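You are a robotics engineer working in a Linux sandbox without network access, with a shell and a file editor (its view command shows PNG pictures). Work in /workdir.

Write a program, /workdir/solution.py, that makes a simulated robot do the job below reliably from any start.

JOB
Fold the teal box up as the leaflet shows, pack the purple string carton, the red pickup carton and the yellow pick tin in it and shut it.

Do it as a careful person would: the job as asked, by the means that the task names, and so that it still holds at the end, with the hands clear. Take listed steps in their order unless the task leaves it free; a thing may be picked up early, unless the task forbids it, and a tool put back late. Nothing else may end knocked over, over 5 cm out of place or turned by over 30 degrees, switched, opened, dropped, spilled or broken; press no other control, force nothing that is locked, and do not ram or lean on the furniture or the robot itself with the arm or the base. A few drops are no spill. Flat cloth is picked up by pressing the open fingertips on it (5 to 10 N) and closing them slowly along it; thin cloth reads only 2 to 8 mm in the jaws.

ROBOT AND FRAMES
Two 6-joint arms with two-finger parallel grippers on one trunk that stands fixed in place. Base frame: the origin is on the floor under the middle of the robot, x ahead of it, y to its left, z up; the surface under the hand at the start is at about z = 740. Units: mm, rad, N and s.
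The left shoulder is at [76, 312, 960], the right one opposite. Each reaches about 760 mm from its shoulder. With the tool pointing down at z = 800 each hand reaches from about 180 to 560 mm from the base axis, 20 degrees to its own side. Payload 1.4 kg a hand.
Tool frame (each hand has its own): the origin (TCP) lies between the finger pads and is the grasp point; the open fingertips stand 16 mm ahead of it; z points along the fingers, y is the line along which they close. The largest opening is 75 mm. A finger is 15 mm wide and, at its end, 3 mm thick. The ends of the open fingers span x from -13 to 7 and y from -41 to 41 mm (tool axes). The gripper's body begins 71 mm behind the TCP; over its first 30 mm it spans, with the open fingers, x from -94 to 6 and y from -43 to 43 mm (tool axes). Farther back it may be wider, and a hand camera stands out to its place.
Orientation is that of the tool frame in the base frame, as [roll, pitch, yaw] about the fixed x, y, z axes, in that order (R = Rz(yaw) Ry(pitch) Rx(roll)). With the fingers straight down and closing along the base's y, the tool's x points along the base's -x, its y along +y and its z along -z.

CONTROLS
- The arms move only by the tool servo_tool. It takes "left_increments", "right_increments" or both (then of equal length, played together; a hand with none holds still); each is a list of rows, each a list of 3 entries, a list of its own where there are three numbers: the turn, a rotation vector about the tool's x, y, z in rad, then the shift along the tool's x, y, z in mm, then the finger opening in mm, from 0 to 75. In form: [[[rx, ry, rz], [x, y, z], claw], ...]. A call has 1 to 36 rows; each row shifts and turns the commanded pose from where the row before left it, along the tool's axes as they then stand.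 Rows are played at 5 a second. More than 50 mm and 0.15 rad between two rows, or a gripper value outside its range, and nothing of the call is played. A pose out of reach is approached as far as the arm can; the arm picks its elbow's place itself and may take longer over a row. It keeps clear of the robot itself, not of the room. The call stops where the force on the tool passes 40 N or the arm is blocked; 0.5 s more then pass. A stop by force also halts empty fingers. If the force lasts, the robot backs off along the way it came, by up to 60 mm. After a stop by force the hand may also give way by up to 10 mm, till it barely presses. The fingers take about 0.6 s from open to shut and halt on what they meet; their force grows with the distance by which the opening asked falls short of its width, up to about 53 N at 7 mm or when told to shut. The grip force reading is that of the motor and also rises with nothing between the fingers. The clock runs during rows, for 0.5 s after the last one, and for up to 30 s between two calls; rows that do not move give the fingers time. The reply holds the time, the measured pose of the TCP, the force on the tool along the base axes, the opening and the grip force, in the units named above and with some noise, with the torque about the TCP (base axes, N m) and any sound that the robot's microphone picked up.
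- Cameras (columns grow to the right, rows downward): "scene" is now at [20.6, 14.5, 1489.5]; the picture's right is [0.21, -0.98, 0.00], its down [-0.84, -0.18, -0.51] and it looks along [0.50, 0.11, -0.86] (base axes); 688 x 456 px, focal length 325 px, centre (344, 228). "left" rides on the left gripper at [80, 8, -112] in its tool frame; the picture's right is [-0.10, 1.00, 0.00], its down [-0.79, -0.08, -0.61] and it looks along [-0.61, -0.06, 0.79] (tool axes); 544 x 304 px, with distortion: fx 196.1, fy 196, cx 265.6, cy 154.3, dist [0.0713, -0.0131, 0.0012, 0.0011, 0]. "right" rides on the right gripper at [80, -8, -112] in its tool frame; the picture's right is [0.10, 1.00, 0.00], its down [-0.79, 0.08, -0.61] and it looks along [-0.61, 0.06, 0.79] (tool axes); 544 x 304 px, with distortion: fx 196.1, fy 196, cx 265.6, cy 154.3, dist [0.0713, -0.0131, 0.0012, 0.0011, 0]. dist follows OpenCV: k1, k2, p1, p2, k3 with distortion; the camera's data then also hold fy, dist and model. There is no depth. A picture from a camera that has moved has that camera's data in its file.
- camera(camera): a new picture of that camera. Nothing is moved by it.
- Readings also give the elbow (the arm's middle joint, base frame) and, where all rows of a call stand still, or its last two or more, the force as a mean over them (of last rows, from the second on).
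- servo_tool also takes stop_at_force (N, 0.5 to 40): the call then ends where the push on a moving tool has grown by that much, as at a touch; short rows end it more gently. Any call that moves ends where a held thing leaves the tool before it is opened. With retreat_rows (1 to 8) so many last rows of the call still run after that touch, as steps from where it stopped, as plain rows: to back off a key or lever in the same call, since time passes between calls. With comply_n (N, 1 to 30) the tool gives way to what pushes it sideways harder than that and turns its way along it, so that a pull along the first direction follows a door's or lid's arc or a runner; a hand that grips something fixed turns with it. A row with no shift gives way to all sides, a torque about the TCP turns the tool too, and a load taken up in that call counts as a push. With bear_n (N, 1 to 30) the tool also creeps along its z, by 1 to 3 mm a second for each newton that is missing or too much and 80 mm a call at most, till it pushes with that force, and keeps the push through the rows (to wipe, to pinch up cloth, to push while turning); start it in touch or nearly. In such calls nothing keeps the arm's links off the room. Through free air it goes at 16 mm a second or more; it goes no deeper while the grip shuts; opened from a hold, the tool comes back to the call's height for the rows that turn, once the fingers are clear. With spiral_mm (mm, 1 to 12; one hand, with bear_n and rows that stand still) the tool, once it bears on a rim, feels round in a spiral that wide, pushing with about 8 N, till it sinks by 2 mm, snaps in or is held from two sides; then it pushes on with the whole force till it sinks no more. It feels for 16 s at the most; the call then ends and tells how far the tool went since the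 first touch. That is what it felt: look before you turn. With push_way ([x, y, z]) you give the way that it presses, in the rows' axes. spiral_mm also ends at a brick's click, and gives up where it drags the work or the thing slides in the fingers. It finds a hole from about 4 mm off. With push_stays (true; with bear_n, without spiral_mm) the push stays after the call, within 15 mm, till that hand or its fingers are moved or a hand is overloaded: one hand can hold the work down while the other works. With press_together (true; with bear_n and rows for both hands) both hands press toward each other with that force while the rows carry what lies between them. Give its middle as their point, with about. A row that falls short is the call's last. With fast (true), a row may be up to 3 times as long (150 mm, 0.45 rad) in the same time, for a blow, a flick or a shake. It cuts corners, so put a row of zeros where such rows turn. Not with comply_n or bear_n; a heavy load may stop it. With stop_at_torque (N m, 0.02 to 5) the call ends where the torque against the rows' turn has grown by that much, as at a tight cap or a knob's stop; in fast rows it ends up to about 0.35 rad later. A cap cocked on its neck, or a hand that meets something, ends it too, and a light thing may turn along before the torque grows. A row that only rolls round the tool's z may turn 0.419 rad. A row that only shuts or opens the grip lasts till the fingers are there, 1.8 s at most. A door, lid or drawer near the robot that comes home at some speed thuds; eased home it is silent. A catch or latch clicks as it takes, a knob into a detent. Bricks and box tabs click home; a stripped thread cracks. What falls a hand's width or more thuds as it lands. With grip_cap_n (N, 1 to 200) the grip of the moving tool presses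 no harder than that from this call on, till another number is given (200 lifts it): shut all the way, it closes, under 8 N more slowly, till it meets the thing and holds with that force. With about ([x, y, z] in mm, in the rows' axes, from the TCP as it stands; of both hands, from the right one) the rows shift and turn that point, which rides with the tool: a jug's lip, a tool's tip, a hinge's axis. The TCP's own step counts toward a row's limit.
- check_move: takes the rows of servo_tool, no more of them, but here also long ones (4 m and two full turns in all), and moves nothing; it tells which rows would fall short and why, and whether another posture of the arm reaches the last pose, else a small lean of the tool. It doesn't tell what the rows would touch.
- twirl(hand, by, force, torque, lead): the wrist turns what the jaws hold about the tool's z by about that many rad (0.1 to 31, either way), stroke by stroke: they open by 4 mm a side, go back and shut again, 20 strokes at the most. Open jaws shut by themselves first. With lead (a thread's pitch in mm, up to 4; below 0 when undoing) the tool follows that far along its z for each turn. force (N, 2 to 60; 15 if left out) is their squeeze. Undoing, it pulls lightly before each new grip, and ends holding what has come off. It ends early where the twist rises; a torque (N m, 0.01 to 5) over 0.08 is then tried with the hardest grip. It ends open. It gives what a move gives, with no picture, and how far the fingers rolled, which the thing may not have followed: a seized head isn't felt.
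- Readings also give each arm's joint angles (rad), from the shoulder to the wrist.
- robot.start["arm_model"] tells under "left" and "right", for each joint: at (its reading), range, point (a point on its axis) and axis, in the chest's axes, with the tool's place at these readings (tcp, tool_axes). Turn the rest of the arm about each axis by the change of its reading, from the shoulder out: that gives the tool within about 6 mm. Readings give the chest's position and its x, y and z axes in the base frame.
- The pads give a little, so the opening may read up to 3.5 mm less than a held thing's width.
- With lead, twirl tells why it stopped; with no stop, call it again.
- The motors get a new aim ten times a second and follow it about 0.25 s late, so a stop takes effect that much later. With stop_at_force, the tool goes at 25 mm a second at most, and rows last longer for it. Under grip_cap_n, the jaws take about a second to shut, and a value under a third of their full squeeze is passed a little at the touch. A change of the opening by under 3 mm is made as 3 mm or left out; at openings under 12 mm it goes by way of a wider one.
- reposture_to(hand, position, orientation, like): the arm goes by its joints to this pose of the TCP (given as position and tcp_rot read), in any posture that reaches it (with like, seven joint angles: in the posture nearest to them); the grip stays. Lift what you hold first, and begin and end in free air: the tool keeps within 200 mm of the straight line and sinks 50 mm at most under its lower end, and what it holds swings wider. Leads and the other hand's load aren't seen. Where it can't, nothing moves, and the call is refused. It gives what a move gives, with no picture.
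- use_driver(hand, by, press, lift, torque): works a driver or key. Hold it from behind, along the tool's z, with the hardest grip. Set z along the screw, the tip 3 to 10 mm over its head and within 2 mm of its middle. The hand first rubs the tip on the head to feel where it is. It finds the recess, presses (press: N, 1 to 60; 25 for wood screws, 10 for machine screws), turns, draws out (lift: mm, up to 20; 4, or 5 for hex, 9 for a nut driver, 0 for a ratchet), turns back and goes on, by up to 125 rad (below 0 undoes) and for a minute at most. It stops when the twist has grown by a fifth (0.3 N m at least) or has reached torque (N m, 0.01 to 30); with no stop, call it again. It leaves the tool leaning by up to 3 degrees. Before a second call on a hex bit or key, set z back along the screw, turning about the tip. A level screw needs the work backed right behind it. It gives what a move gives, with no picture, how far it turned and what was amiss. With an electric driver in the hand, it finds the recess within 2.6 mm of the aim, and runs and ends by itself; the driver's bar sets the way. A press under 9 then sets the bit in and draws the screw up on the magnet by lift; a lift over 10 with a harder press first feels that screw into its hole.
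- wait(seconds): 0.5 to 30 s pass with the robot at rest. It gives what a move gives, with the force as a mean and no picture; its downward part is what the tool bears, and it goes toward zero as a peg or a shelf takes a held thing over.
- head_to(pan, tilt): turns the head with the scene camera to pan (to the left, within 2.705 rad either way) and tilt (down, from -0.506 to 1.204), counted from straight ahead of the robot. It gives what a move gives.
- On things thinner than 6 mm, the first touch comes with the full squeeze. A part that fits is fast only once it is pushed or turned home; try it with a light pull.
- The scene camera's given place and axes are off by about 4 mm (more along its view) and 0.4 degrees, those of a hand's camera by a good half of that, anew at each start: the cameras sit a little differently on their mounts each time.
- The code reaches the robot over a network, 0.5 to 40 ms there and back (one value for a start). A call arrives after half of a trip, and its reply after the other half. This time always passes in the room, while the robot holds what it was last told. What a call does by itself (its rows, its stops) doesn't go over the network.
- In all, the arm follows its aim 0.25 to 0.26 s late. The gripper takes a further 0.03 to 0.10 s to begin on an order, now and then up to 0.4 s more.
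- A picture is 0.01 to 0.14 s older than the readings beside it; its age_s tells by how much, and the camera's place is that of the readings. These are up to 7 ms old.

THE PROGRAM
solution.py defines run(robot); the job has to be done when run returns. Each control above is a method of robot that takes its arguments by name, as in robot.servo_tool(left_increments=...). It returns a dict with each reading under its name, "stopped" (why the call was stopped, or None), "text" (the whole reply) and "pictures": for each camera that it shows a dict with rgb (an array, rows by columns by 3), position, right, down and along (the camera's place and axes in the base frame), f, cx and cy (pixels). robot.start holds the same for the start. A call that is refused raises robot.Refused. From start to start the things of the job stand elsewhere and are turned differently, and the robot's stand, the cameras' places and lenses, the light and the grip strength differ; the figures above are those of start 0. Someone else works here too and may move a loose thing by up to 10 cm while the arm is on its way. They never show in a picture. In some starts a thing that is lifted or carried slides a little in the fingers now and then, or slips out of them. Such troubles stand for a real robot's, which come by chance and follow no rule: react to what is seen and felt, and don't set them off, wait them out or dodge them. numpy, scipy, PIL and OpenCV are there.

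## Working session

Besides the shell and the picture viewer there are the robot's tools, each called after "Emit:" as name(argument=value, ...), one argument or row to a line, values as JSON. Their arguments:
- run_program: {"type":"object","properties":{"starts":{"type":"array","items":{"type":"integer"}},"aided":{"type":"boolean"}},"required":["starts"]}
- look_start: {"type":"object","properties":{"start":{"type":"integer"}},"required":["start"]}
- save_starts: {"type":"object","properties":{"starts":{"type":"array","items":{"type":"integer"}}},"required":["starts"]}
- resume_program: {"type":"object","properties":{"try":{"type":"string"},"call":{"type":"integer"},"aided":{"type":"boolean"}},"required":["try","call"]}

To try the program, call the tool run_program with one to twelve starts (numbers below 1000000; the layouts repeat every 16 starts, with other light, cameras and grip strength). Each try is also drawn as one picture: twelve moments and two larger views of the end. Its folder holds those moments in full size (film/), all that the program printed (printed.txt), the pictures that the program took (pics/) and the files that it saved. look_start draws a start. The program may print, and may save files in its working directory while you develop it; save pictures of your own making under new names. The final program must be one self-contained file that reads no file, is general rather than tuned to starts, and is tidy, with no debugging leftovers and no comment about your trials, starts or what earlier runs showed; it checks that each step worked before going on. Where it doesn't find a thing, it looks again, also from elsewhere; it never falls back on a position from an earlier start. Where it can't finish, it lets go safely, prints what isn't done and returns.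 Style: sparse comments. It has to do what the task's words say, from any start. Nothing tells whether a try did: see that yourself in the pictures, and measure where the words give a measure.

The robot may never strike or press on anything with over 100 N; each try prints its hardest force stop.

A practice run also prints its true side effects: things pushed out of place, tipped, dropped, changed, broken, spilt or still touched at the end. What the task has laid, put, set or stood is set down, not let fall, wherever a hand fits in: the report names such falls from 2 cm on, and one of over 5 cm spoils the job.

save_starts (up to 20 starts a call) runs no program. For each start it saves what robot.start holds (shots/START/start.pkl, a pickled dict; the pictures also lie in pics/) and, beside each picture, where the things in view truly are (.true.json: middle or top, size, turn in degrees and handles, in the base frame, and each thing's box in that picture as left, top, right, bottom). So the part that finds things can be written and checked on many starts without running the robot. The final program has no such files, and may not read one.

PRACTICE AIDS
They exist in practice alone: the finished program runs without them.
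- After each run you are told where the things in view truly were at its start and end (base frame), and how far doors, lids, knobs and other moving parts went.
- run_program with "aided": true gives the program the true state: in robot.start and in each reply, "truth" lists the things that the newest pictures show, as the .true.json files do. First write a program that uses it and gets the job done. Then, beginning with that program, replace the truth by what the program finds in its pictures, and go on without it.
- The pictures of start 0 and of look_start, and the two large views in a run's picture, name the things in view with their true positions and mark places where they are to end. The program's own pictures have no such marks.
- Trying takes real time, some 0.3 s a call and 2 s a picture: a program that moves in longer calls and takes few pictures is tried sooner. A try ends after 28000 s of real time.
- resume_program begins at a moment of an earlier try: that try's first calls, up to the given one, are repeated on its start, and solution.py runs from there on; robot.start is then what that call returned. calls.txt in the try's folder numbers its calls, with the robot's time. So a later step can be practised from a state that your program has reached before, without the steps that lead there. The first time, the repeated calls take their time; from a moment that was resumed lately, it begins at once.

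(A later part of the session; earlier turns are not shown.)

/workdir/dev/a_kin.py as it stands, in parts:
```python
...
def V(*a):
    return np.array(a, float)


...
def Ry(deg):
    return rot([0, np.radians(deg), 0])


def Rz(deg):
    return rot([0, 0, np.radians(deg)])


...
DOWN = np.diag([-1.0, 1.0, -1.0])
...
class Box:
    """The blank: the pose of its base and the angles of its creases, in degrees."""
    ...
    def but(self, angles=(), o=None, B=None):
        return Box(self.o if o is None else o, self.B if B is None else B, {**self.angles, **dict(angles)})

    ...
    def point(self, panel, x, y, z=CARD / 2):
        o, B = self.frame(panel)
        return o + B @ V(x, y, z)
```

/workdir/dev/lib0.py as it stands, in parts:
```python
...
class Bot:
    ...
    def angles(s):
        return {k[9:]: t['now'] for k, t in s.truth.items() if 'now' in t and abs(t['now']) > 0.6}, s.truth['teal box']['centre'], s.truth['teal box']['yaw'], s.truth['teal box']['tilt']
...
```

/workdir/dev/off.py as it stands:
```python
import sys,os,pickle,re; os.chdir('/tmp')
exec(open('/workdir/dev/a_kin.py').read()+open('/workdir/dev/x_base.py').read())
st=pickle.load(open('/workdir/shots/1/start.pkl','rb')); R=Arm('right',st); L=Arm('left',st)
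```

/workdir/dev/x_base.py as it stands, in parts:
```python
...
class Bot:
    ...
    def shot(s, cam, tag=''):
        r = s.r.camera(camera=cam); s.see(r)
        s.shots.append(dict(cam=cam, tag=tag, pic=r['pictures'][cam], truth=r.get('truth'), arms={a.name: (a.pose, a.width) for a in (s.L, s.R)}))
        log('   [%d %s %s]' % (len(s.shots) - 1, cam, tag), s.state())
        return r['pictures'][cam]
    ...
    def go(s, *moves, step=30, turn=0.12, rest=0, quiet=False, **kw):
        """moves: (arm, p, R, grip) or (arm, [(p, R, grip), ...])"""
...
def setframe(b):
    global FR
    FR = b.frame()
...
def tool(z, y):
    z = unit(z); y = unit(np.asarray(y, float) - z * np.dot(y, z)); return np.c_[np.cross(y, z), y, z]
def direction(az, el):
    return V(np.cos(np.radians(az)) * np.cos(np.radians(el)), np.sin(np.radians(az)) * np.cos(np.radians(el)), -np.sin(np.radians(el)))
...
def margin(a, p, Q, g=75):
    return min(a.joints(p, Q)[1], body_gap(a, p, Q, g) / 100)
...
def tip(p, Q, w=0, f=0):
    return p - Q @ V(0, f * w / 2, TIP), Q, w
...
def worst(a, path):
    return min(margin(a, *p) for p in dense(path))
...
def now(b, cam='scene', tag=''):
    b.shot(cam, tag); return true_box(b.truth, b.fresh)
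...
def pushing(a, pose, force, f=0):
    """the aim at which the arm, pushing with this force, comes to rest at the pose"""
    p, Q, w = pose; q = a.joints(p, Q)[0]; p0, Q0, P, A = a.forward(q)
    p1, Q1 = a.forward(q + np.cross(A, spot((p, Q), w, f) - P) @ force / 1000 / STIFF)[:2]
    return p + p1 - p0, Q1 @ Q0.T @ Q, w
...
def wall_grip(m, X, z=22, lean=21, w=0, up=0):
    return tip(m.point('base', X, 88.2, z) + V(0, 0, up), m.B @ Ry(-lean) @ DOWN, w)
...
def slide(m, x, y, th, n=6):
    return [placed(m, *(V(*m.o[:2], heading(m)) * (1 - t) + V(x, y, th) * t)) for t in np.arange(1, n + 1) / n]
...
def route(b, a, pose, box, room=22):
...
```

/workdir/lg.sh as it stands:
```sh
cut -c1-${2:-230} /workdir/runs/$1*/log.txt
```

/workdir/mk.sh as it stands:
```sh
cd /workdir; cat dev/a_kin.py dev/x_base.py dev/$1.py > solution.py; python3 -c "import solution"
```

Emit:
resume_program(
  try="066_start1",
  call=344,
  aided=true,
)

```text
start 1: the program ran to its end; ended at 724 s after 42 calls; force stops 0; side effects: none; picture: runs/067_start1/film.png
truly, at the start (base frame, mm): teal box middle [424.0, -125.0, 741.0], turned -177.0 degrees; purple string carton middle [483.0, 184.0, 750.0], turned -95.0 degrees; teal box inside top [424.0, -127.0, 743.0], turned -177.0 degrees; red pickup carton middle [396.0, 186.0, 753.0], turned -102.0 degrees; yellow pick tin middle [656.0, 148.0, 749.0], turned -2.0 degrees; teal box right side middle [296.0, -132.0, 741.0], turned to -0.0 degrees (shut 90.0, open 0.0); teal box right front ear middle [290.0, -14.0, 741.0], turned to -0.0 degrees (shut 90.0, open 0.0); teal box right back ear middle [302.0, -249.0, 741.0], turned to 0.0 degrees (shut 90.0, open 0.0); teal box front wall middle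 [418.0, -7.0, 741.0], turned to -0.0 degrees (shut 90.0, open 0.0); teal box wall top middle [416.0, 23.0, 741.0], turned to -0.0 degrees (shut 90.0, open 0.0); teal box inner wall middle [415.0, 52.0, 741.0], turned to -0.0 degrees (shut 90.0, open 0.0); teal box back wall middle [430.0, -243.0, 741.0], turned to -0.0 degrees (shut 90.0, open 0.0); caddy middle [500.0, 440.0, 756.0], turned -90.0 degrees; teal box right lid wing middle [318.0, -366.0, 741.0], turned to 0.0 degrees (shut 90.0, open 0.0); teal box left side middle [552.0, -118.0, 741.0], turned to 0.0 degrees (shut 90.0, open 0.0); teal box left front ear middle [546.0, -1.0, 741.0], turned to -0.0 degrees (shut 90.0, open 0.0)
truly, at the end (base frame, mm): teal box middle [406.0, -127.0, 741.0], turned 160.0 degrees; purple string carton middle [389.0, -174.0, 753.0], turned -20.0 degrees; teal box inside top [406.0, -129.0, 743.0], turned 160.0 degrees; red pickup carton middle [453.0, -115.0, 756.0], turned -20.0 degrees; yellow pick tin middle [374.0, -91.0, 752.0], turned -20.0 degrees; teal box right side middle [310.0, -93.0, 768.0], turned to 88.9 degrees (shut 90.0, open 0.0); teal box right front ear middle [367.0, -20.0, 769.0], turned to 89.6 degrees (shut 90.0, open 0.0); teal box wall top middle [436.0, -44.0, 795.0], turned to 83.3 degrees (shut 90.0, open 0.0); teal box inner wall middle [435.0, -48.0, 769.0], turned to 95.8 degrees (shut 90.0, open 0.0); teal box front wall middle [437.0, -41.0, 768.0], turned to 89.5 degrees (shut 90.0, open 0.0); teal box right back ear middle [307.0, -189.0, 769.0], turned to 82.9 degrees (shut 90.0, open 0.0); teal box left side middle [502.0, -162.0, 768.0], turned to 88.9 degrees (shut 90.0, open 0.0); teal box back wall middle [366.0, -239.0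, 745.0], turned to 6.9 degrees (shut 90.0, open 0.0); teal box left back ear middle [444.0, -240.0, 769.0], turned to 80.8 degrees (shut 90.0, open 0.0); teal box right lid wing middle [242.0, -298.0, 807.0], turned to 90.8 degrees (shut 90.0, open 0.0); teal box lid flap middle [306.0, -408.0, 847.0], turned to 67.2 degrees (shut 90.0, open 0.0)
truly, parts that move: teal box right side turns from 90 (shut) to 0 (open) degrees: -0 at the start, -0 to 89 on the way, 88.9 at the end; teal box right front ear turns from 90 (shut) to 0 (open) degrees: -0 at the start, -0 to 89.6 on the way, 89.6 at the end; teal box right back ear turns from 90 (shut) to 0 (open) degrees: 0 at the start, 0 to 85.2 on the way, 82.9 at the end; teal box front wall turns from 90 (shut) to 0 (open) degrees: -0 at the start, -0 to 89.6 on the way, 89.5 at the end; teal box wall top turns from 90 (shut) to 0 (open) degrees: -0 at the start, -0 to 84.1 on the way, 83.3 at the end; teal box inner wall turns from 90 (shut) to 0 (open) degrees: -0 at the start, -0 to 96.5 on the way, 95.8 at the end; teal box back wall turns from 90 (shut) to 0 (open) degrees: -0 at the start, -0 to 41.9 on the way, 6.9 at the end; teal box right lid wing turns from 90 (shut) to 0 (open) degrees: 0 at the start, 0 to 152.9 on the way, 90.8 at the end
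```

```bash
cd /workdir; sh lg.sh 067 200 | sed 's/bw=.*box/box/'
```

```text
   [0 scene ] box [427.0, -139.0, 741.0] 170.0 tilt 0
664 left tip [-30.1  99.9  20.7] err [ 3.8 -6.   6.9] rot [-1.1 -1.   0.3] F [ 2.7 -2.2  2.2] w 8.7 
665 left tip [-33.5 104.3  17.1] err [ 0.7 -1.7  0.2] rot [-0.5 -0.3  0. ] F [0.6 0.1 0.4] w 29.4 
667 left tip [-36.5 106.6  96. ] err [-2.2  0.4 -4. ] rot [-0.1  0.2  0. ] F [-0.8 -0.1 -1.9] w 29.4 
   [1 scene ] box [406.0, -127.0, 741.0] 160.0 tilt 0
   [2 scene ] box [406.0, -127.0, 741.0] 160.0 tilt 0
purple string carton 0.20217806053410528 0 30 0
   route left 0 24 ends 52 41
672 left tip [-52.5 316.2  63.4] err [ 1.4 -0.8 -3.6] rot [-0.   0.1  0.2] F [2.1 0.8 0. ] w 74.7 
   [3 left over] box [406.0, -127.0, 741.0] 160.0 tilt 0
674 left tip [-32.7 319.6   9.6] err [1.2 1.  2.6] rot [ 0.1 -0.2  0.1] F [ 0.2 -0.3 -0.4] w 74.7 
677 left tip [-34.2 318.5   7. ] err [-0.2 -0.1  0. ] rot [-0.2 -0.2  0.1] F [ 0.  -0.6 -0.6] w 53.9 
16.2
681 left tip [ -1.2 -50.4  76.8] err [-1.1  0.6 -1.4] rot [ 0.1  0.4 -0.4] F [-3.9  3.6 -0.8] w 53.9 
   [4 left carry] box [406.0, -127.0, 741.0] 160.0 tilt 0
683 left tip [ -0.9 -50.3  12.8] err [-0.8  0.8  2.5] rot [-0.   0.1 -0.3] F [-1.8  0.9  0.5] w 53.9 
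   [5 left down] box [406.0, -127.0, 741.0] 160.0 tilt 0
{'name': 'purple string carton', 'centre': [389.0, -174.0, 753.0], 'size': [98.0, 54.0, 20.0], 'yaw': -20.0, 'tilt': 1, 'foot_top_z': [743.0, 764.0]}
684 left tip [  1.1 -51.3  12.5] err [ 1.1 -0.2  2.3] rot [-0.3 -0.1  0. ] F [ 1.3 -1.3  0.5] w 63.9 
686 left tip [ -1.5 -49.3  73.2] err [-1.4  1.6 -5.1] rot [0.1 0.4 0. ] F [-0.8 -0.2 -0.9] w 63.9 
   [6 left packed] box [406.0, -127.0, 741.0] 160.0 tilt 0
[  0.1 -50.   13. ] 0.0 0
   [7 scene ] box [406.0, -127.0, 741.0] 160.0 tilt 0
red pickup carton 0.32077145281681735 0 30 0
   route left 2 29 ends 50 41
692 left tip [-138.4  289.5   64.3] err [-1.9 -0.8 -2.7] rot [-0.   0.3  0.2] F [ 2.6  0.5 -0.2] w 67.9 
   [8 left over] box [406.0, -127.0, 741.0] 160.0 tilt 0
694 left tip [-116.   291.1    8.6] err [0.3 0.4 1.7] rot [ 0.1 -0.4  0.2] F [-0.2 -0.2  0.5] w 67.9 
697 left tip [-117.2  289.9    6.9] err [-0.8 -0.8 -0.1] rot [-0.  -0.3 -0. ] F [-1.7  0.1  1.3] w 45.9 
17.1
701 left tip [37.3 28.6 75.7] err [-3.4  2.6 -2.6] rot [ 0.1  0.8 -0.2] F [-11.5   7.6  -1.7] w 45.9 
   [9 left carry] box [406.0, -127.0, 741.0] 160.0 tilt 0
703 left tip [39.2 25.5 12.7] err [-1.6 -0.4  2.4] rot [-0.1  0.5 -0.2] F [ 4.9 -2.8  0.3] w 45.9 
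   [10 left down] box [406.0, -127.0, 741.0] 160.0 tilt 0
{'name': 'red pickup carton', 'centre': [453.0, -115.0, 756.0], 'size': [92.0, 46.0, 26.0], 'yaw': -20.0, 'tilt': 1, 'foot_top_z': [743.0, 770.0]}
705 left tip [40.2 25.3 12.1] err [-0.7 -0.6  1.9] rot [-0.2  0.2 -0.3] F [ 1.3 -0.8  1. ] w 55.8 
706 left tip [39.9 26.3 73.9] err [-1.   0.3 -4.3] rot [-0.2  0.3 -0.2] F [-8.8  5.4 -1.9] w 55.8 
   [11 left packed] box [406.0, -127.0, 741.0] 160.0 tilt 0
[40.1 27.4 16. ] 0.0 0
   [12 scene ] box [406.0, -127.0, 741.0] 160.0 tilt 0
yellow pick tin 0.47378278935553736 0 40 0
   route left 2 8 ends 32 40
710 left tip [120.9 339.8  70.6] err [-0.2 -2.2  3.6] rot [-0.1 -0.4  0.3] F [ 4.6  0.2 -0.7] w 67.9 
   [13 left over] box [406.0, -127.0, 741.0] 160.0 tilt 0
712 left tip [141.  341.1  10.5] err [ 0.2 -2.9  3.5] rot [-0.2 -0.1  0.2] F [-3.1 -0.7  1.2] w 67.9 
715 left tip [141.4 340.9   9.5] err [ 0.4 -3.1  2.5] rot [-0.2 -0.2 -0. ] F [-3.1  0.   0.2] w 45.6 
16.3
719 left tip [-44.4  24.1  78.2] err [-0.4  0.1 -0. ] rot [-0.1  0.1  0. ] F [-3.3  2.1 -0.8] w 45.6 
   [14 left carry] box [406.0, -127.0, 741.0] 160.0 tilt 0
721 left tip [-43.7  23.   13.7] err [ 0.3 -1.   3.5] rot [-0.1 -0.   0. ] F [0.3 0.6 0.2] w 45.6 
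   [15 left down] box [406.0, -127.0, 741.0] 160.0 tilt 0
{'name': 'yellow pick tin', 'centre': [374.0, -91.0, 752.0], 'size': [60.0, 46.0, 18.0], 'yaw': -20.0, 'tilt': 0, 'foot_top_z': [743.0, 761.0]}
722 left tip [-43.5  23.1  13.5] err [ 0.5 -0.8  3.3] rot [-0.3 -0.2 -0. ] F [ 0.2 -0.2  0.9] w 56.4 
724 left tip [-46.4  25.5  73.7] err [-2.3  1.4 -4.5] rot [0.  0.3 0. ] F [-0.3  0.4 -0.7] w 56.4 
   [16 left packed] box [406.0, -127.0, 741.0] 160.0 tilt 0
[-42.4  22.9  12. ] 0.0 0
   [17 scene ] box [406.0, -127.0, 741.0] 160.0 tilt 0
```

```bash
cd /workdir; tail -2 runs/067_start1/calls.txt; cat >> dev/x_base.py <<'E'

def poke(m, panel, X, Y, az, el, back=0, z=0):
    """closed fingertips on the outer face of a panel; they close in an upright plane"""
    Q = tool(m.B @ direction(az, el), V(0, 0, 1))
    if Q[:, 0] @ m.B[:, 0] > 0: Q = Q @ Rz(180)
    return tip(m.point(panel, X, Y, z) - back * Q[:, 2], Q)
def lid_path(m, az, X=-20, last=62):
    a0, l0 = m.angles['back'], m.angles['lid']
    under = [poke(m, 'lid', X, Y, az, 20, z=-16) for Y in (-345, -280)]
    steps = [(a0 + (90 - a0) * t, l0, 283, 20 + 5 * t) for t in np.linspace(0, 1, 7)] + [(90, l0 + (last - l0) * t, 283 - 20 * t, 25 + 25 * t) for t in np.linspace(0, 1, 5)[1:]]
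    return under, [poke(m.but({'back': a, 'lid': l}), 'lid', X, -r, az, el, z=-2) for a, l, r, el in steps]
E
python3 - <<'E'
exec(open('/workdir/dev/off.py').read())
for x,y,th in ((405,-125,-20),(430,-130,-15),(440,-130,0),(400,-130,0)):
  for a0 in (7,40):
    m=Box(V(x,y,740),Rz(th)).but({'back':a0,'lid':20,'flap':67})
    print(x,y,th,a0,[(az,'%.2f'%worst(R,sum(lid_path(m,az),[]))) for az in (40,50,60,70,80,90)])
  c=m.but({'back':90,'lid':70,'flap':105})
  print('   L',[(az,el,'%.2f'%margin(L,*poke(c,'flap',0,-339,az,el))) for az in (-90,-70,-50) for el in (30,45)])
  print('   R',[(az,el,'%.2f'%margin(R,*poke(c,'back',0,-130,az,el))) for az in (90,70,50) for el in (30,45)],[(az,el,'%.2f'%margin(R,*poke(c,'lid',0,-270,az,el))) for az in (90,70,50) for el in (50,70)])
E
```

```text
385 723.7 s camera
386 723.7 s camera
405 -125 -20 7 [(40, '-0.49'), (50, '-0.52'), (60, '-0.51'), (70, '-0.39'), (80, '-0.26'), (90, '-0.07')]
405 -125 -20 40 [(40, '0.01'), (50, '0.13'), (60, '0.26'), (70, '0.28'), (80, '0.07'), (90, '-0.11')]
   L [(-90, 30, '0.31'), (-90, 45, '0.22'), (-70, 30, '0.64'), (-70, 45, '0.87'), (-50, 30, '0.91'), (-50, 45, '1.01')]
   R [(90, 30, '0.50'), (90, 45, '0.73'), (70, 30, '0.43'), (70, 45, '0.52'), (50, 30, '0.17'), (50, 45, '0.29')] [(90, 50, '0.96'), (90, 70, '0.87'), (70, 50, '0.78'), (70, 70, '0.99'), (50, 50, '0.62'), (50, 70, '0.62')]
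430 -130 -15 7 [(40, '-0.12'), (50, '-0.09'), (60, '-0.00'), (70, '0.12'), (80, '-0.06'), (90, '-0.25')]
430 -130 -15 40 [(40, '0.18'), (50, '0.31'), (60, '0.31'), (70, '0.27'), (80, '-0.02'), (90, '-0.24')]
   L [(-90, 30, '0.36'), (-90, 45, '0.21'), (-70, 30, '0.69'), (-70, 45, '0.88'), (-50, 30, '0.84'), (-50, 45, '0.94')]
   R [(90, 30, '0.49'), (90, 45, '0.76'), (70, 30, '0.59'), (70, 45, '0.74'), (50, 30, '0.36'), (50, 45, '0.48')] [(90, 50, '0.92'), (90, 70, '0.77'), (70, 50, '0.94'), (70, 70, '0.94'), (50, 50, '0.74'), (50, 70, '0.75')]
440 -130 0 7 [(40, '0.31'), (50, '0.32'), (60, '-0.05'), (70, '-0.60'), (80, '-0.70'), (90, '-0.78')]
440 -130 0 40 [(40, '0.35'), (50, '0.31'), (60, '0.19'), (70, '-0.21'), (80, '-0.54'), (90, '-0.92')]
   L [(-90, 30, '0.63'), (-90, 45, '0.81'), (-70, 30, '0.91'), (-70, 45, '1.02'), (-50, 30, '0.63'), (-50, 45, '0.68')]
   R [(90, 30, '0.52'), (90, 45, '0.68'), (70, 30, '0.50'), (70, 45, '0.77'), (50, 30, '0.65'), (50, 45, '0.82')] [(90, 50, '0.80'), (90, 70, '0.61'), (70, 50, '0.95'), (70, 70, '0.81'), (50, 50, '0.90'), (50, 70, '0.96')]
400 -130 0 7 [(40, '0.31'), (50, '0.32'), (60, '-0.04'), (70, '-0.33'), (80, '-0.74'), (90, '-0.80')]
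400 -130 0 40 [(40, '0.32'), (50, '0.31'), (60, '0.11'), (70, '-0.19'), (80, '-0.43'), (90, '-0.64')]
   L [(-90, 30, '0.66'), (-90, 45, '0.88'), (-70, 30, '0.88'), (-70, 45, '0.98'), (-50, 30, '0.60'), (-50, 45, '0.63')]
   R [(90, 30, '0.52'), (90, 45, '0.76'), (70, 30, '0.50'), (70, 45, '0.77'), (50, 30, '0.55'), (50, 45, '0.65')] [(90, 50, '0.85'), (90, 70, '0.72'), (70, 50, '0.96'), (70, 70, '0.89'), (50, 50, '0.72'), (50, 70, '0.99')]
```

```bash
cd /workdir; cat > dev/e29.py <<'E'
RESUME = '067_start1'
def main(b, robot):
    setframe(b); L, R = b.L, b.R; box = now(b)
    b.go((L, route(b, L, wall_grip(box, -25, z=85, w=30), box) + [wall_grip(box, -25, z=30, w=30)]), rest=1); b.go((L, [wall_grip(box, -25, z=30)]), rest=3)
    path = slide(box, 425, -130, -3, 3); m = path[-1]
    b.go((L, [wall_grip(x, -25, z=30) for x in path] + [wall_grip(m, -25, z=30, up=-4)]), rest=2); box = now(b); setframe(b)
    U, P = lid_path(box, 50, last=62)
    b.go((R, route(b, R, U[0], box) + U[1:]), rest=1); b.shot('scene', 'under')
    b.go((R, P[:7]), rest=1); b.shot('scene', 'up')
    b.go((L, [wall_grip(box, -25, z=30, w=30)]), rest=3); b.go((L, [wall_grip(box, -25, z=72, w=30), tip(box.point('base', -25, 160, 85), box.B @ Ry(-21) @ DOWN, 0)]), rest=1); b.shot('scene', 'free')
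    b.go((R, P[7:]), rest=1); box = now(b, 'scene', 'over'); b.shot('left', 'over')
    def flap(l, f, back=0): return poke(box.but({'back': 90, 'lid': l, 'flap': f}), 'flap', 10, -339, -70, 42, back, -1)
    b.go((L, route(b, L, flap(60, 67, 45), box)), rest=1); b.shot('left', 'facing')
    b.go((L, [flap(62, 67), flap(66, 76)]), rest=2); b.shot('scene', 'touch')
    shut = box.but({'back': 90, 'lid': 70}); stop = poke(shut, 'back', 10, -128, 75, 40, z=-1)
    p, Q = R.goal; b.go((R, [(p - 50 * Q[:, 2], Q, 0), poke(shut, 'back', 10, -128, 75, 40, 70), stop]), rest=2); b.shot('scene', 'stop'); b.shot('right', 'stop')
    b.go((L, [pushing(L, flap(68, 95), box.B @ V(0, -2.5, 0)), pushing(L, flap(68, 110), box.B @ V(0, -4, 0))]), (R, [pushing(R, stop, box.B @ V(0, 2, 0))]), rest=2, step=8); b.shot('scene', 'pushed'); b.shot('left', 'pushed')
    b.go((L, [pushing(L, flap(76, 105), box.B @ V(0, -3.5, -1)), pushing(L, flap(81, 97), box.B @ V(0, -3, -1))]), rest=2, step=8); b.shot('scene', 'in'); b.shot('left', 'in')
E
sh mk.sh e29
```

```text
(no output)
```

Emit:
resume_program(
  try="067_start1",
  call=386,
  aided=true,
)

```text
start 1: the program ran to its end; ended at 753 s after 28 calls; force stops 0; side effects: order box back is still touched; order box flap is still touched; picture: runs/068_start1/film.png
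truly, at the start (base frame, mm): teal box middle [424.0, -125.0, 741.0], turned -177.0 degrees; purple string carton middle [483.0, 184.0, 750.0], turned -95.0 degrees; teal box inside top [424.0, -127.0, 743.0], turned -177.0 degrees; red pickup carton middle [396.0, 186.0, 753.0], turned -102.0 degrees; yellow pick tin middle [656.0, 148.0, 749.0], turned -2.0 degrees; teal box right side middle [296.0, -132.0, 741.0], turned to -0.0 degrees (shut 90.0, open 0.0); teal box right front ear middle [290.0, -14.0, 741.0], turned to -0.0 degrees (shut 90.0, open 0.0); teal box right back ear middle [302.0, -249.0, 741.0], turned to 0.0 degrees (shut 90.0, open 0.0); teal box front wall middle [418.0, -7.0, 741.0], turned to -0.0 degrees (shut 90.0, open 0.0); teal box wall top middle [416.0, 23.0, 741.0], turned to -0.0 degrees (shut 90.0, open 0.0); teal box inner wall middle [415.0, 52.0, 741.0], turned to -0.0 degrees (shut 90.0, open 0.0); teal box back wall middle [430.0, -243.0, 741.0], turned to -0.0 degrees (shut 90.0, open 0.0); caddy middle [500.0, 440.0, 756.0], turned -90.0 degrees; teal box right lid wing middle [318.0, -366.0, 741.0], turned to 0.0 degrees (shut 90.0, open 0.0); teal box left side middle [552.0, -118.0, 741.0], turned to 0.0 degrees (shut 90.0, open 0.0); teal box left front ear middle [546.0, -1.0, 741.0], turned to -0.0 degrees (shut 90.0, open 0.0)
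truly, at the end (base frame, mm): teal box middle [425.0, -131.0, 741.0], turned 176.0 degrees; red pickup carton middle [467.0, -106.0, 756.0], turned -5.0 degrees; yellow pick tin middle [385.0, -104.0, 752.0], turned -4.0 degrees; teal box lid flap middle [430.0, -59.0, 827.0], turned to 109.6 degrees (shut 90.0, open 0.0); teal box wall top middle [431.0, -43.0, 795.0], turned to 82.4 degrees (shut 90.0, open 0.0); teal box back wall middle [419.0, -222.0, 768.0], turned to 89.9 degrees (shut 90.0, open 0.0); teal box inner wall middle [431.0, -46.0, 769.0], turned to 96.7 degrees (shut 90.0, open 0.0); teal box front wall middle [431.0, -39.0, 768.0], turned to 89.5 degrees (shut 90.0, open 0.0); teal box lid middle [424.0, -140.0, 822.0], turned to 71.8 degrees (shut 90.0, open 0.0); teal box right lid wing middle [329.0, -124.0, 803.0], turned to 90.7 degrees (shut 90.0, open 0.0); teal box left side middle [527.0, -138.0, 768.0], turned to 88.8 degrees (shut 90.0, open 0.0); teal box right side middle [323.0, -124.0, 768.0], turned to 88.8 degrees (shut 90.0, open 0.0); box leaflet middle [772.0, -150.0, 873.0], turned -93.0 degrees
truly, parts that move: teal box right side turns from 90 (shut) to 0 (open) degrees: -0 at the start, -0 to 88.9 on the way, 88.8 at the end; teal box right front ear turns from 90 (shut) to 0 (open) degrees: -0 at the start, -0 to 89.6 on the way, 89.6 at the end; teal box right back ear turns from 90 (shut) to 0 (open) degrees: 0 at the start, 0 to 89.9 on the way, 89.9 at the end; teal box front wall turns from 90 (shut) to 0 (open) degrees: -0 at the start, -0 to 89.6 on the way, 89.5 at the end; teal box wall top turns from 90 (shut) to 0 (open) degrees: -0 at the start, -0 to 84 on the way, 82.4 at the end; teal box inner wall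 turns from 90 (shut) to 0 (open) degrees: -0 at the start, -0 to 97.4 on the way, 96.7 at the end; teal box back wall turns from 90 (shut) to 0 (open) degrees: -0 at the start, -0 to 90.4 on the way, 89.9 at the end; teal box right lid wing turns from 90 (shut) to 0 (open) degrees: 0 at the start, 0 to 90.8 on the way, 90.7 at the end
```

```bash
cd /workdir; sh lg.sh 068 260 | sed -E 's/(fw|iw|lfe|rfe|ls|rs)=[0-9.]+\?? //g'
```

```text
   [0 scene ] bw=6.9 lbe=80.8 llw=90.5? l=19.6 lf=67.2 rbe=82.9 rlw=90.8 wt=83.3 box [406.0, -127.0, 741.0] 160.0 tilt 0
   route left 0 8 ends 38 38
726 left tip [-23.3  86.7  33.2] err [ 1.6 -1.3  3.3] rot [-0.4 -0.4  0.2] F [-7.3  3.6  1.2] w 30.4 
728 left tip [-23.5  87.2  32.7] err [ 1.5 -0.9  2.8] rot [-0.3 -0.2  0.2] F [-3.4  1.2  1. ] w 8.7 
730 left tip [-28.8  80.4  32.6] err [1.9 0.  6.6] rot [-0.1 -0.4 -1.2] F [-0.8  1.4  1.6] w 8.7 
   [1 scene ] bw=6.6 lbe=80.7 llw=90.5? l=19.5 lf=67.1 rbe=82.8 rlw=90.8? wt=83.1 box [425.0, -131.0, 741.0] 176.0 tilt 0
   route right 0 10 ends 197 31
733 right tip [ -19.  -273.7   46.2] err [ 1.  -0.1 -5.1] rot [-0.4 -0.1  0.1] F [ 2.1 -3.1 -1.6] w 0.0 
   [2 scene under] bw=6.6 lbe=80.7? llw=90.4 l=19.5 lf=67.1 rbe=82.8? rlw=90.8 wt=83.1 box [425.0, -131.0, 741.0] 176.0 tilt 0
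736 right tip [-17.9 -50.2 185.1] err [ 2.1 -1.4 -1.3] rot [-0.4 -0.4 -0.1] F [ 1.1 -1.9  0. ] w 0.0 
   [3 scene up] bw=6.6? lbe=80.7? llw=90.4 l=45.1 lf=67.1 rbe=88.1 rlw=90.8 wt=83.1 box [425.0, -131.0, 741.0] 176.0 tilt 0
738 left tip [-24.6  88.2  32.6] err [0.4 0.1 2.6] rot [-0.  -0.1 -0. ] F [-3.5  2.3  0.6] w 29.8 
740 left tip [-25.8 158.   83.2] err [-0.8 -2.1 -1.8] rot [-0.1  0.3  0.1] F [ 2.7 -3.4  0.3] w 0.0 
   [4 scene free] bw=70.7 lbe=80.7? llw=90.4 l=45.1 lf=67.1 rbe=88.1 rlw=90.8 wt=82.4 box [425.0, -131.0, 741.0] 176.0 tilt 0
741 right tip [-15.4  13.9 119.6] err [4.2 2.6 6. ] rot [ 1.2 -1.9  0.4] F [-3.3 -2.3  3.3] w 0.0 
   [5 scene over] bw=90.3 lbe=80.7? llw=90.4 l=59.9 lf=67.0 rbe=89.9 rlw=90.8 wt=82.4 box [425.0, -131.0, 741.0] 176.0 tilt 0
   [6 left over] bw=90.3 lbe=80.7? llw=90.4 l=59.9 lf=67.0 rbe=89.9? rlw=90.8 wt=82.4 box [425.0, -131.0, 741.0] 176.0 tilt 0
   route left 1 11 ends 45 48
744 left tip [ -1.2 107.9 163.5] err [ 0.1 -0.   3.5] rot [-0.3 -0.7 -0.1] F [ 0.1 -0.9  0.3] w 0.0 
   [7 left facing] bw=90.3? lbe=80.7? llw=90.4 l=60.0 lf=67.0 rbe=89.9? rlw=90.8 wt=82.4 box [425.0, -131.0, 741.0] 176.0 tilt 0
746 left tip [  9.5  82.1 116.7] err [-0.5  1.   7.2] rot [-0.4 -0.5 -0.4] F [0.3 0.9 1.9] w 0.0 
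   [8 scene touch] bw=90.3? lbe=80.7? llw=90.4 l=61.5 lf=76.6 rbe=89.9? rlw=90.8 wt=82.4 box [425.0, -131.0, 741.0] 176.0 tilt 0
749 right tip [ 13.2 -94.   38.9] err [3.1 0.1 0.8] rot [ 0.1 -0.7  0.4] F [ 1.5 -1.6  1.3] w 0.0 
   [9 scene stop] bw=90.3? lbe=80.7? llw=90.4 l=60.9 lf=77.5 rbe=89.9? rlw=90.8 wt=82.4 box [425.0, -131.0, 741.0] 176.0 tilt 0
   [10 right stop] bw=89.8 lbe=80.7? llw=90.4? l=60.9 lf=77.5 rbe=89.9? rlw=90.8 wt=82.4 box [425.0, -131.0, 741.0] 176.0 tilt 0
750 left tip [  9.   65.1 109.7] err [5.  7.  3.6] rot [ 0.  -0.4  0.8] F [-3.6  4.2  2.3] w 0.0 
750 right tip [ 13.  -92.9  38.3] err [ 4.9 -4.4 -2. ] rot [-0.9 -1.1 -0.5] F [ 0.5 -2.5 -0.3] w 0.0 
   [11 scene pushed] bw=89.8 lbe=80.7? llw=90.4? l=60.5 lf=111.1 rbe=89.9? rlw=90.8 wt=82.4 box [425.0, -131.0, 741.0] 176.0 tilt 0
   [12 left pushed] bw=89.8 lbe=80.7? llw=90.4? l=60.5 lf=111.1 rbe=89.9? rlw=90.8 wt=82.4 box [425.0, -131.0, 741.0] 176.0 tilt 0
753 left tip [ 8.9 74.3 67.2] err [4.5 0.5 6.3] rot [-0.3 -0.4  0.7] F [0.5 1.2 2. ] w 0.0 
   [13 scene in] bw=89.9 lbe=80.7? llw=90.4? l=71.8 lf=109.6 rbe=89.9? rlw=90.7 wt=82.4 box [425.0, -131.0, 741.0] 176.0 tilt 0
   [14 left in] bw=89.9 lbe=80.7? llw=90.4? l=71.8 lf=109.6 rbe=89.9? rlw=90.7 wt=82.4 box [425.0, -131.0, 741.0] 176.0 tilt 0
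```

```bash
cd /workdir; cat runs/068_start1/calls.txt | tail -29 | tr '\n' ';'; cat > dev/e30.py <<'E'
RESUME = '068_start1'
def main(b, robot):
    setframe(b); L, R = b.L, b.R; box = now(b)
    def lid(l, back=0): return poke(box.but({'back': 90, 'lid': l}), 'lid', -20, -265, 70, 55, back, -1)
    p, Q = R.goal; b.go((R, [(p - 40 * Q[:, 2], Q, 0), lid(70, 60), lid(72), lid(82)]), rest=2); b.shot('scene', 'half')
    p, Q = L.goal; b.go((L, [(p - 50 * Q[:, 2], Q, 0)]), rest=2); b.shot('scene', 'left off'); b.shot('left', 'left off')
    b.go((R, [lid(90), pushing(R, lid(90), V(0, 0, -6))]), rest=3, step=8); b.shot('scene', 'shut')
    robot.wait(seconds=5); b.go((R, [lid(90), lid(90, 60)]), rest=3); b.shot('scene', 'off'); b.shot('left', 'off'); robot.wait(seconds=10); b.shot('scene', 'later'); b.shot('right', 'later')
E
sh mk.sh e30
```

```text
386 723.7 s camera;387 723.8 s camera;388 726.5 s servo_tool;389 728.0 s servo_tool;390 729.7 s servo_tool;391 729.7 s camera;392 733.1 s servo_tool;393 733.1 s camera;394 736.4 s servo_tool;395 736.4 s camera;396 737.8 s servo_tool;397 739.5 s servo_tool;398 739.5 s camera;399 741.0 s servo_tool;400 741.0 s camera;401 741.0 s camera;402 744.0 s servo_tool;403 744.0 s camera;404 745.5 s servo_tool;405 745.5 s camera;406 748.7 s servo_tool;407 748.7 s camera;408 748.7 s camera;409 750.4 s servo_tool;410 750.4 s camera;411 750.5 s camera;412 752.8 s servo_tool;413 752.8 s camera;414 752.8 s camera;
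```

Emit:
resume_program(
  try="068_start1",
  call=414,
  aided=true,
)

```text
start 1: the program ran to its end; ended at 778 s after 15 calls; force stops 0; side effects: none; picture: runs/069_start1/film.png
truly, at the start (base frame, mm): teal box middle [424.0, -125.0, 741.0], turned -177.0 degrees; purple string carton middle [483.0, 184.0, 750.0], turned -95.0 degrees; teal box inside top [424.0, -127.0, 743.0], turned -177.0 degrees; red pickup carton middle [396.0, 186.0, 753.0], turned -102.0 degrees; yellow pick tin middle [656.0, 148.0, 749.0], turned -2.0 degrees; teal box right side middle [296.0, -132.0, 741.0], turned to -0.0 degrees (shut 90.0, open 0.0); teal box right front ear middle [290.0, -14.0, 741.0], turned to -0.0 degrees (shut 90.0, open 0.0); teal box right back ear middle [302.0, -249.0, 741.0], turned to 0.0 degrees (shut 90.0, open 0.0); teal box front wall middle [418.0, -7.0, 741.0], turned to -0.0 degrees (shut 90.0, open 0.0); teal box wall top middle [416.0, 23.0, 741.0], turned to -0.0 degrees (shut 90.0, open 0.0); teal box inner wall middle [415.0, 52.0, 741.0], turned to -0.0 degrees (shut 90.0, open 0.0); teal box back wall middle [430.0, -243.0, 741.0], turned to -0.0 degrees (shut 90.0, open 0.0); caddy middle [500.0, 440.0, 756.0], turned -90.0 degrees; teal box right lid wing middle [318.0, -366.0, 741.0], turned to 0.0 degrees (shut 90.0, open 0.0); teal box left side middle [552.0, -118.0, 741.0], turned to 0.0 degrees (shut 90.0, open 0.0); teal box left front ear middle [546.0, -1.0, 741.0], turned to -0.0 degrees (shut 90.0, open 0.0)
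truly, at the end (base frame, mm): teal box wall top middle [432.0, -46.0, 795.0], turned to 82.4 degrees (shut 90.0, open 0.0); teal box lid middle [424.0, -141.0, 791.0], turned to 94.4 degrees (shut 90.0, open 0.0); teal box front wall middle [432.0, -43.0, 768.0], turned to 89.5 degrees (shut 90.0, open 0.0); teal box inner wall middle [431.0, -50.0, 769.0], turned to 96.7 degrees (shut 90.0, open 0.0); teal box lid flap middle [431.0, -54.0, 766.0], turned to 85.4 degrees (shut 90.0, open 0.0); teal box right lid wing middle [328.0, -131.0, 770.0], turned to 90.6 degrees (shut 90.0, open 0.0); teal box right side middle [323.0, -126.0, 768.0], turned to 89.7 degrees (shut 90.0, open 0.0); teal box right back ear middle [346.0, -217.0, 768.0], turned to 89.5 degrees (shut 90.0, open 0.0); teal box back wall middle [417.0, -227.0, 768.0], turned to 87.7 degrees (shut 90.0, open 0.0); teal box left side middle [526.0, -142.0, 768.0], turned to 89.7 degrees (shut 90.0, open 0.0); box leaflet middle [772.0, -150.0, 873.0], turned -93.0 degrees
truly, parts that move: teal box right side turns from 90 (shut) to 0 (open) degrees: -0 at the start, -0 to 89.7 on the way, 89.7 at the end; teal box right front ear turns from 90 (shut) to 0 (open) degrees: -0 at the start, -0 to 89.6 on the way, 89.6 at the end; teal box right back ear turns from 90 (shut) to 0 (open) degrees: 0 at the start, 0 to 89.9 on the way, 89.5 at the end; teal box front wall turns from 90 (shut) to 0 (open) degrees: -0 at the start, -0 to 89.6 on the way, 89.5 at the end; teal box wall top turns from 90 (shut) to 0 (open) degrees: -0 at the start, -0 to 83.3 on the way, 82.4 at the end; teal box inner wall turns from 90 (shut) to 0 (open) degrees: -0 at the start, -0 to 97.4 on the way, 96.7 at the end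; teal box back wall turns from 90 (shut) to 0 (open) degrees: -0 at the start, -0 to 90.4 on the way, 87.7 at the end; teal box right lid wing turns from 90 (shut) to 0 (open) degrees: 0 at the start, 0 to 90.8 on the way, 90.6 at the end
```

```bash
cd /workdir; sh lg.sh 069 260 | sed -E 's/(fw|iw|lfe|rfe|ls|rs)=[0-9.]+\?? //g'
```

```text
   [0 scene ] bw=89.8? lbe=80.7? llw=90.4? l=71.8 lf=109.6 rbe=89.9? rlw=90.7 wt=82.4 box [425.0, -131.0, 741.0] 176.0 tilt 0
756 right tip [-16.9  26.9  79.1] err [ 3.  -0.3  4.9] rot [ 0.5 -0.8  0. ] F [-1.  -2.3  3.6] w 0.0 
   [1 scene half] bw=89.8? lbe=80.7? llw=90.4? l=83.6 lf=95.3 rbe=89.9? rlw=90.6 wt=82.4 box [425.0, -134.0, 741.0] 175.0 tilt 0
757 left tip [ -8.8 111.4  93.4] err [ 1.  -1.  -0.5] rot [-0.1 -0.   0.4] F [-2.8 -0.3  0.4] w 0.0 
   [2 scene left off] bw=89.8? lbe=80.7? llw=90.4? l=83.7 lf=92.0 rbe=89.9? rlw=90.6 wt=82.4 box [425.0, -134.0, 741.0] 175.0 tilt 0
   [3 left left off] bw=89.8? lbe=80.7? llw=90.4? l=83.7 lf=92.0 rbe=89.9? rlw=90.6 wt=82.4 box [425.0, -134.0, 741.0] 175.0 tilt 0
760 right tip [-18.1  29.7  53.1] err [12.6 10.1 15.6] rot [ 3.2 -3.   0.4] F [0.5 0.5 5.2] w 0.0 
   [4 scene shut] bw=87.7 lbe=80.7? llw=90.4? l=94.4 lf=85.4 rbe=89.9? rlw=90.6 wt=82.4 box [425.0, -134.0, 741.0] 175.0 tilt 0
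767 right tip [-31.9  -0.8 105.2] err [-0.   0.5 -1.5] rot [-0.1 -0.3  0.2] F [ 3.   0.4 -0.9] w 0.0 
   [5 scene off] bw=87.7? lbe=80.7? llw=90.4? l=94.4 lf=85.4 rbe=89.9? rlw=90.6 wt=82.4 box [425.0, -134.0, 741.0] 175.0 tilt 0
   [6 left off] bw=87.7? lbe=80.7? llw=90.4? l=94.4 lf=85.4 rbe=89.9? rlw=90.6 wt=82.4 box [425.0, -134.0, 741.0] 175.0 tilt 0
   [7 scene later] bw=87.7? lbe=80.7? llw=90.4? l=94.4 lf=85.4 rbe=89.9? rlw=90.6 wt=82.4 box [425.0, -134.0, 741.0] 175.0 tilt 0
   [8 right later] bw=87.7 lbe=80.7? llw=90.4? l=94.4 lf=85.4 rbe=89.5 rlw=90.6 wt=82.4 box [425.0, -134.0, 741.0] 175.0 tilt 0
```

View /workdir/runs/069_start1/film.png

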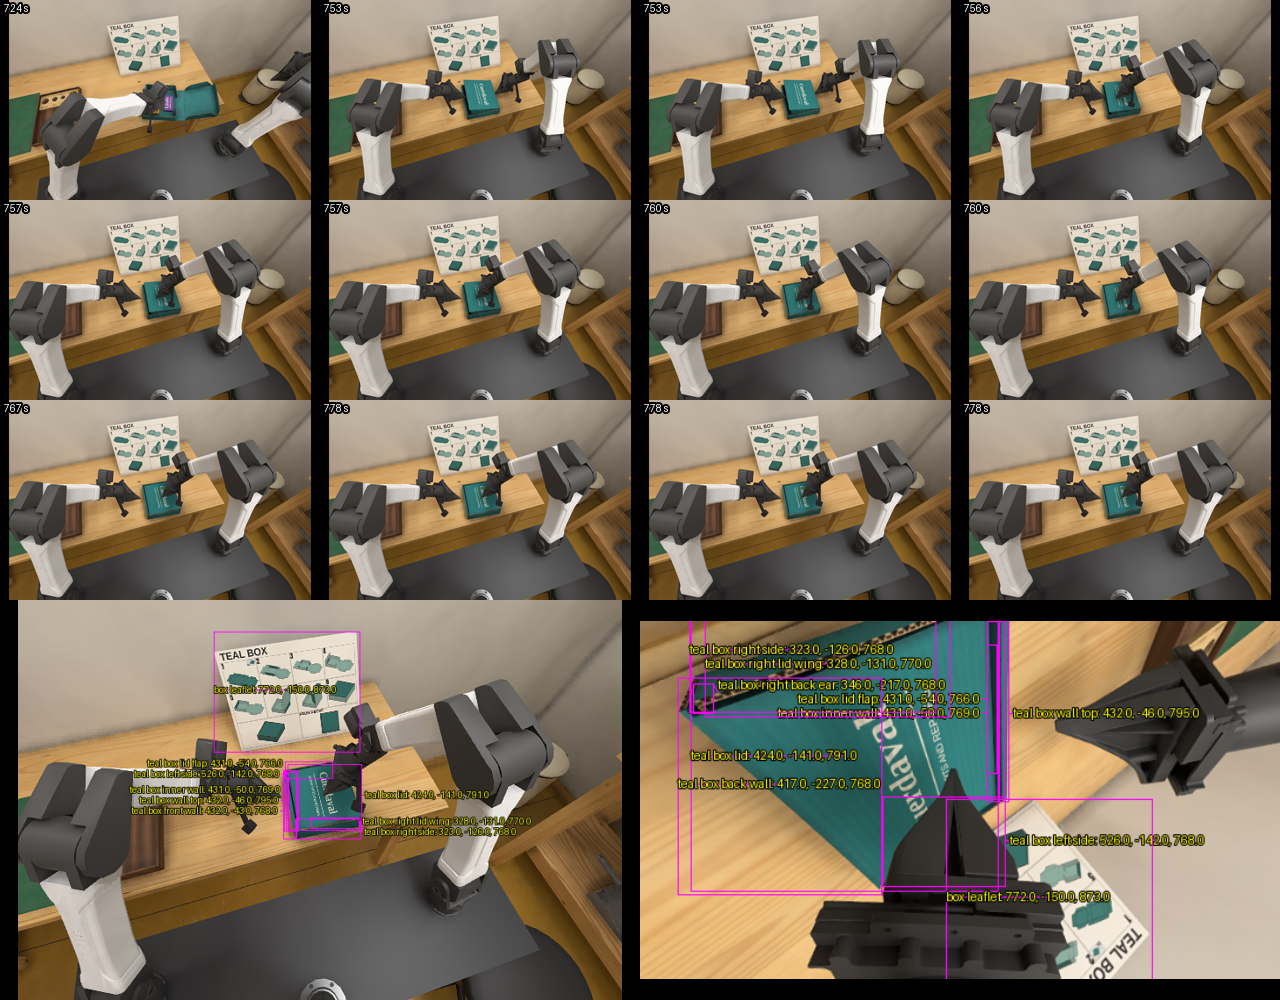

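```bash
cd /workdir; grep -il heard runs/069_start1/* 2>/dev/null; grep -i heard runs/069_start1/log.txt; cat runs/069_start1/log.txt | head -2
```

```text
   [0 scene ] bw=89.8? fw=89.5 iw=96.7 lbe=80.7? lfe=89.6? llw=90.4? ls=88.8 l=71.8 lf=109.6 rbe=89.9? rfe=89.6? rlw=90.7 rs=88.8 wt=82.4 box [425.0, -131.0, 741.0] 176.0 tilt 0
756 right tip [-16.9  26.9  79.1] err [ 3.  -0.3  4.9] rot [ 0.5 -0.8  0. ] F [-1.  -2.3  3.6] w 0.0 
```

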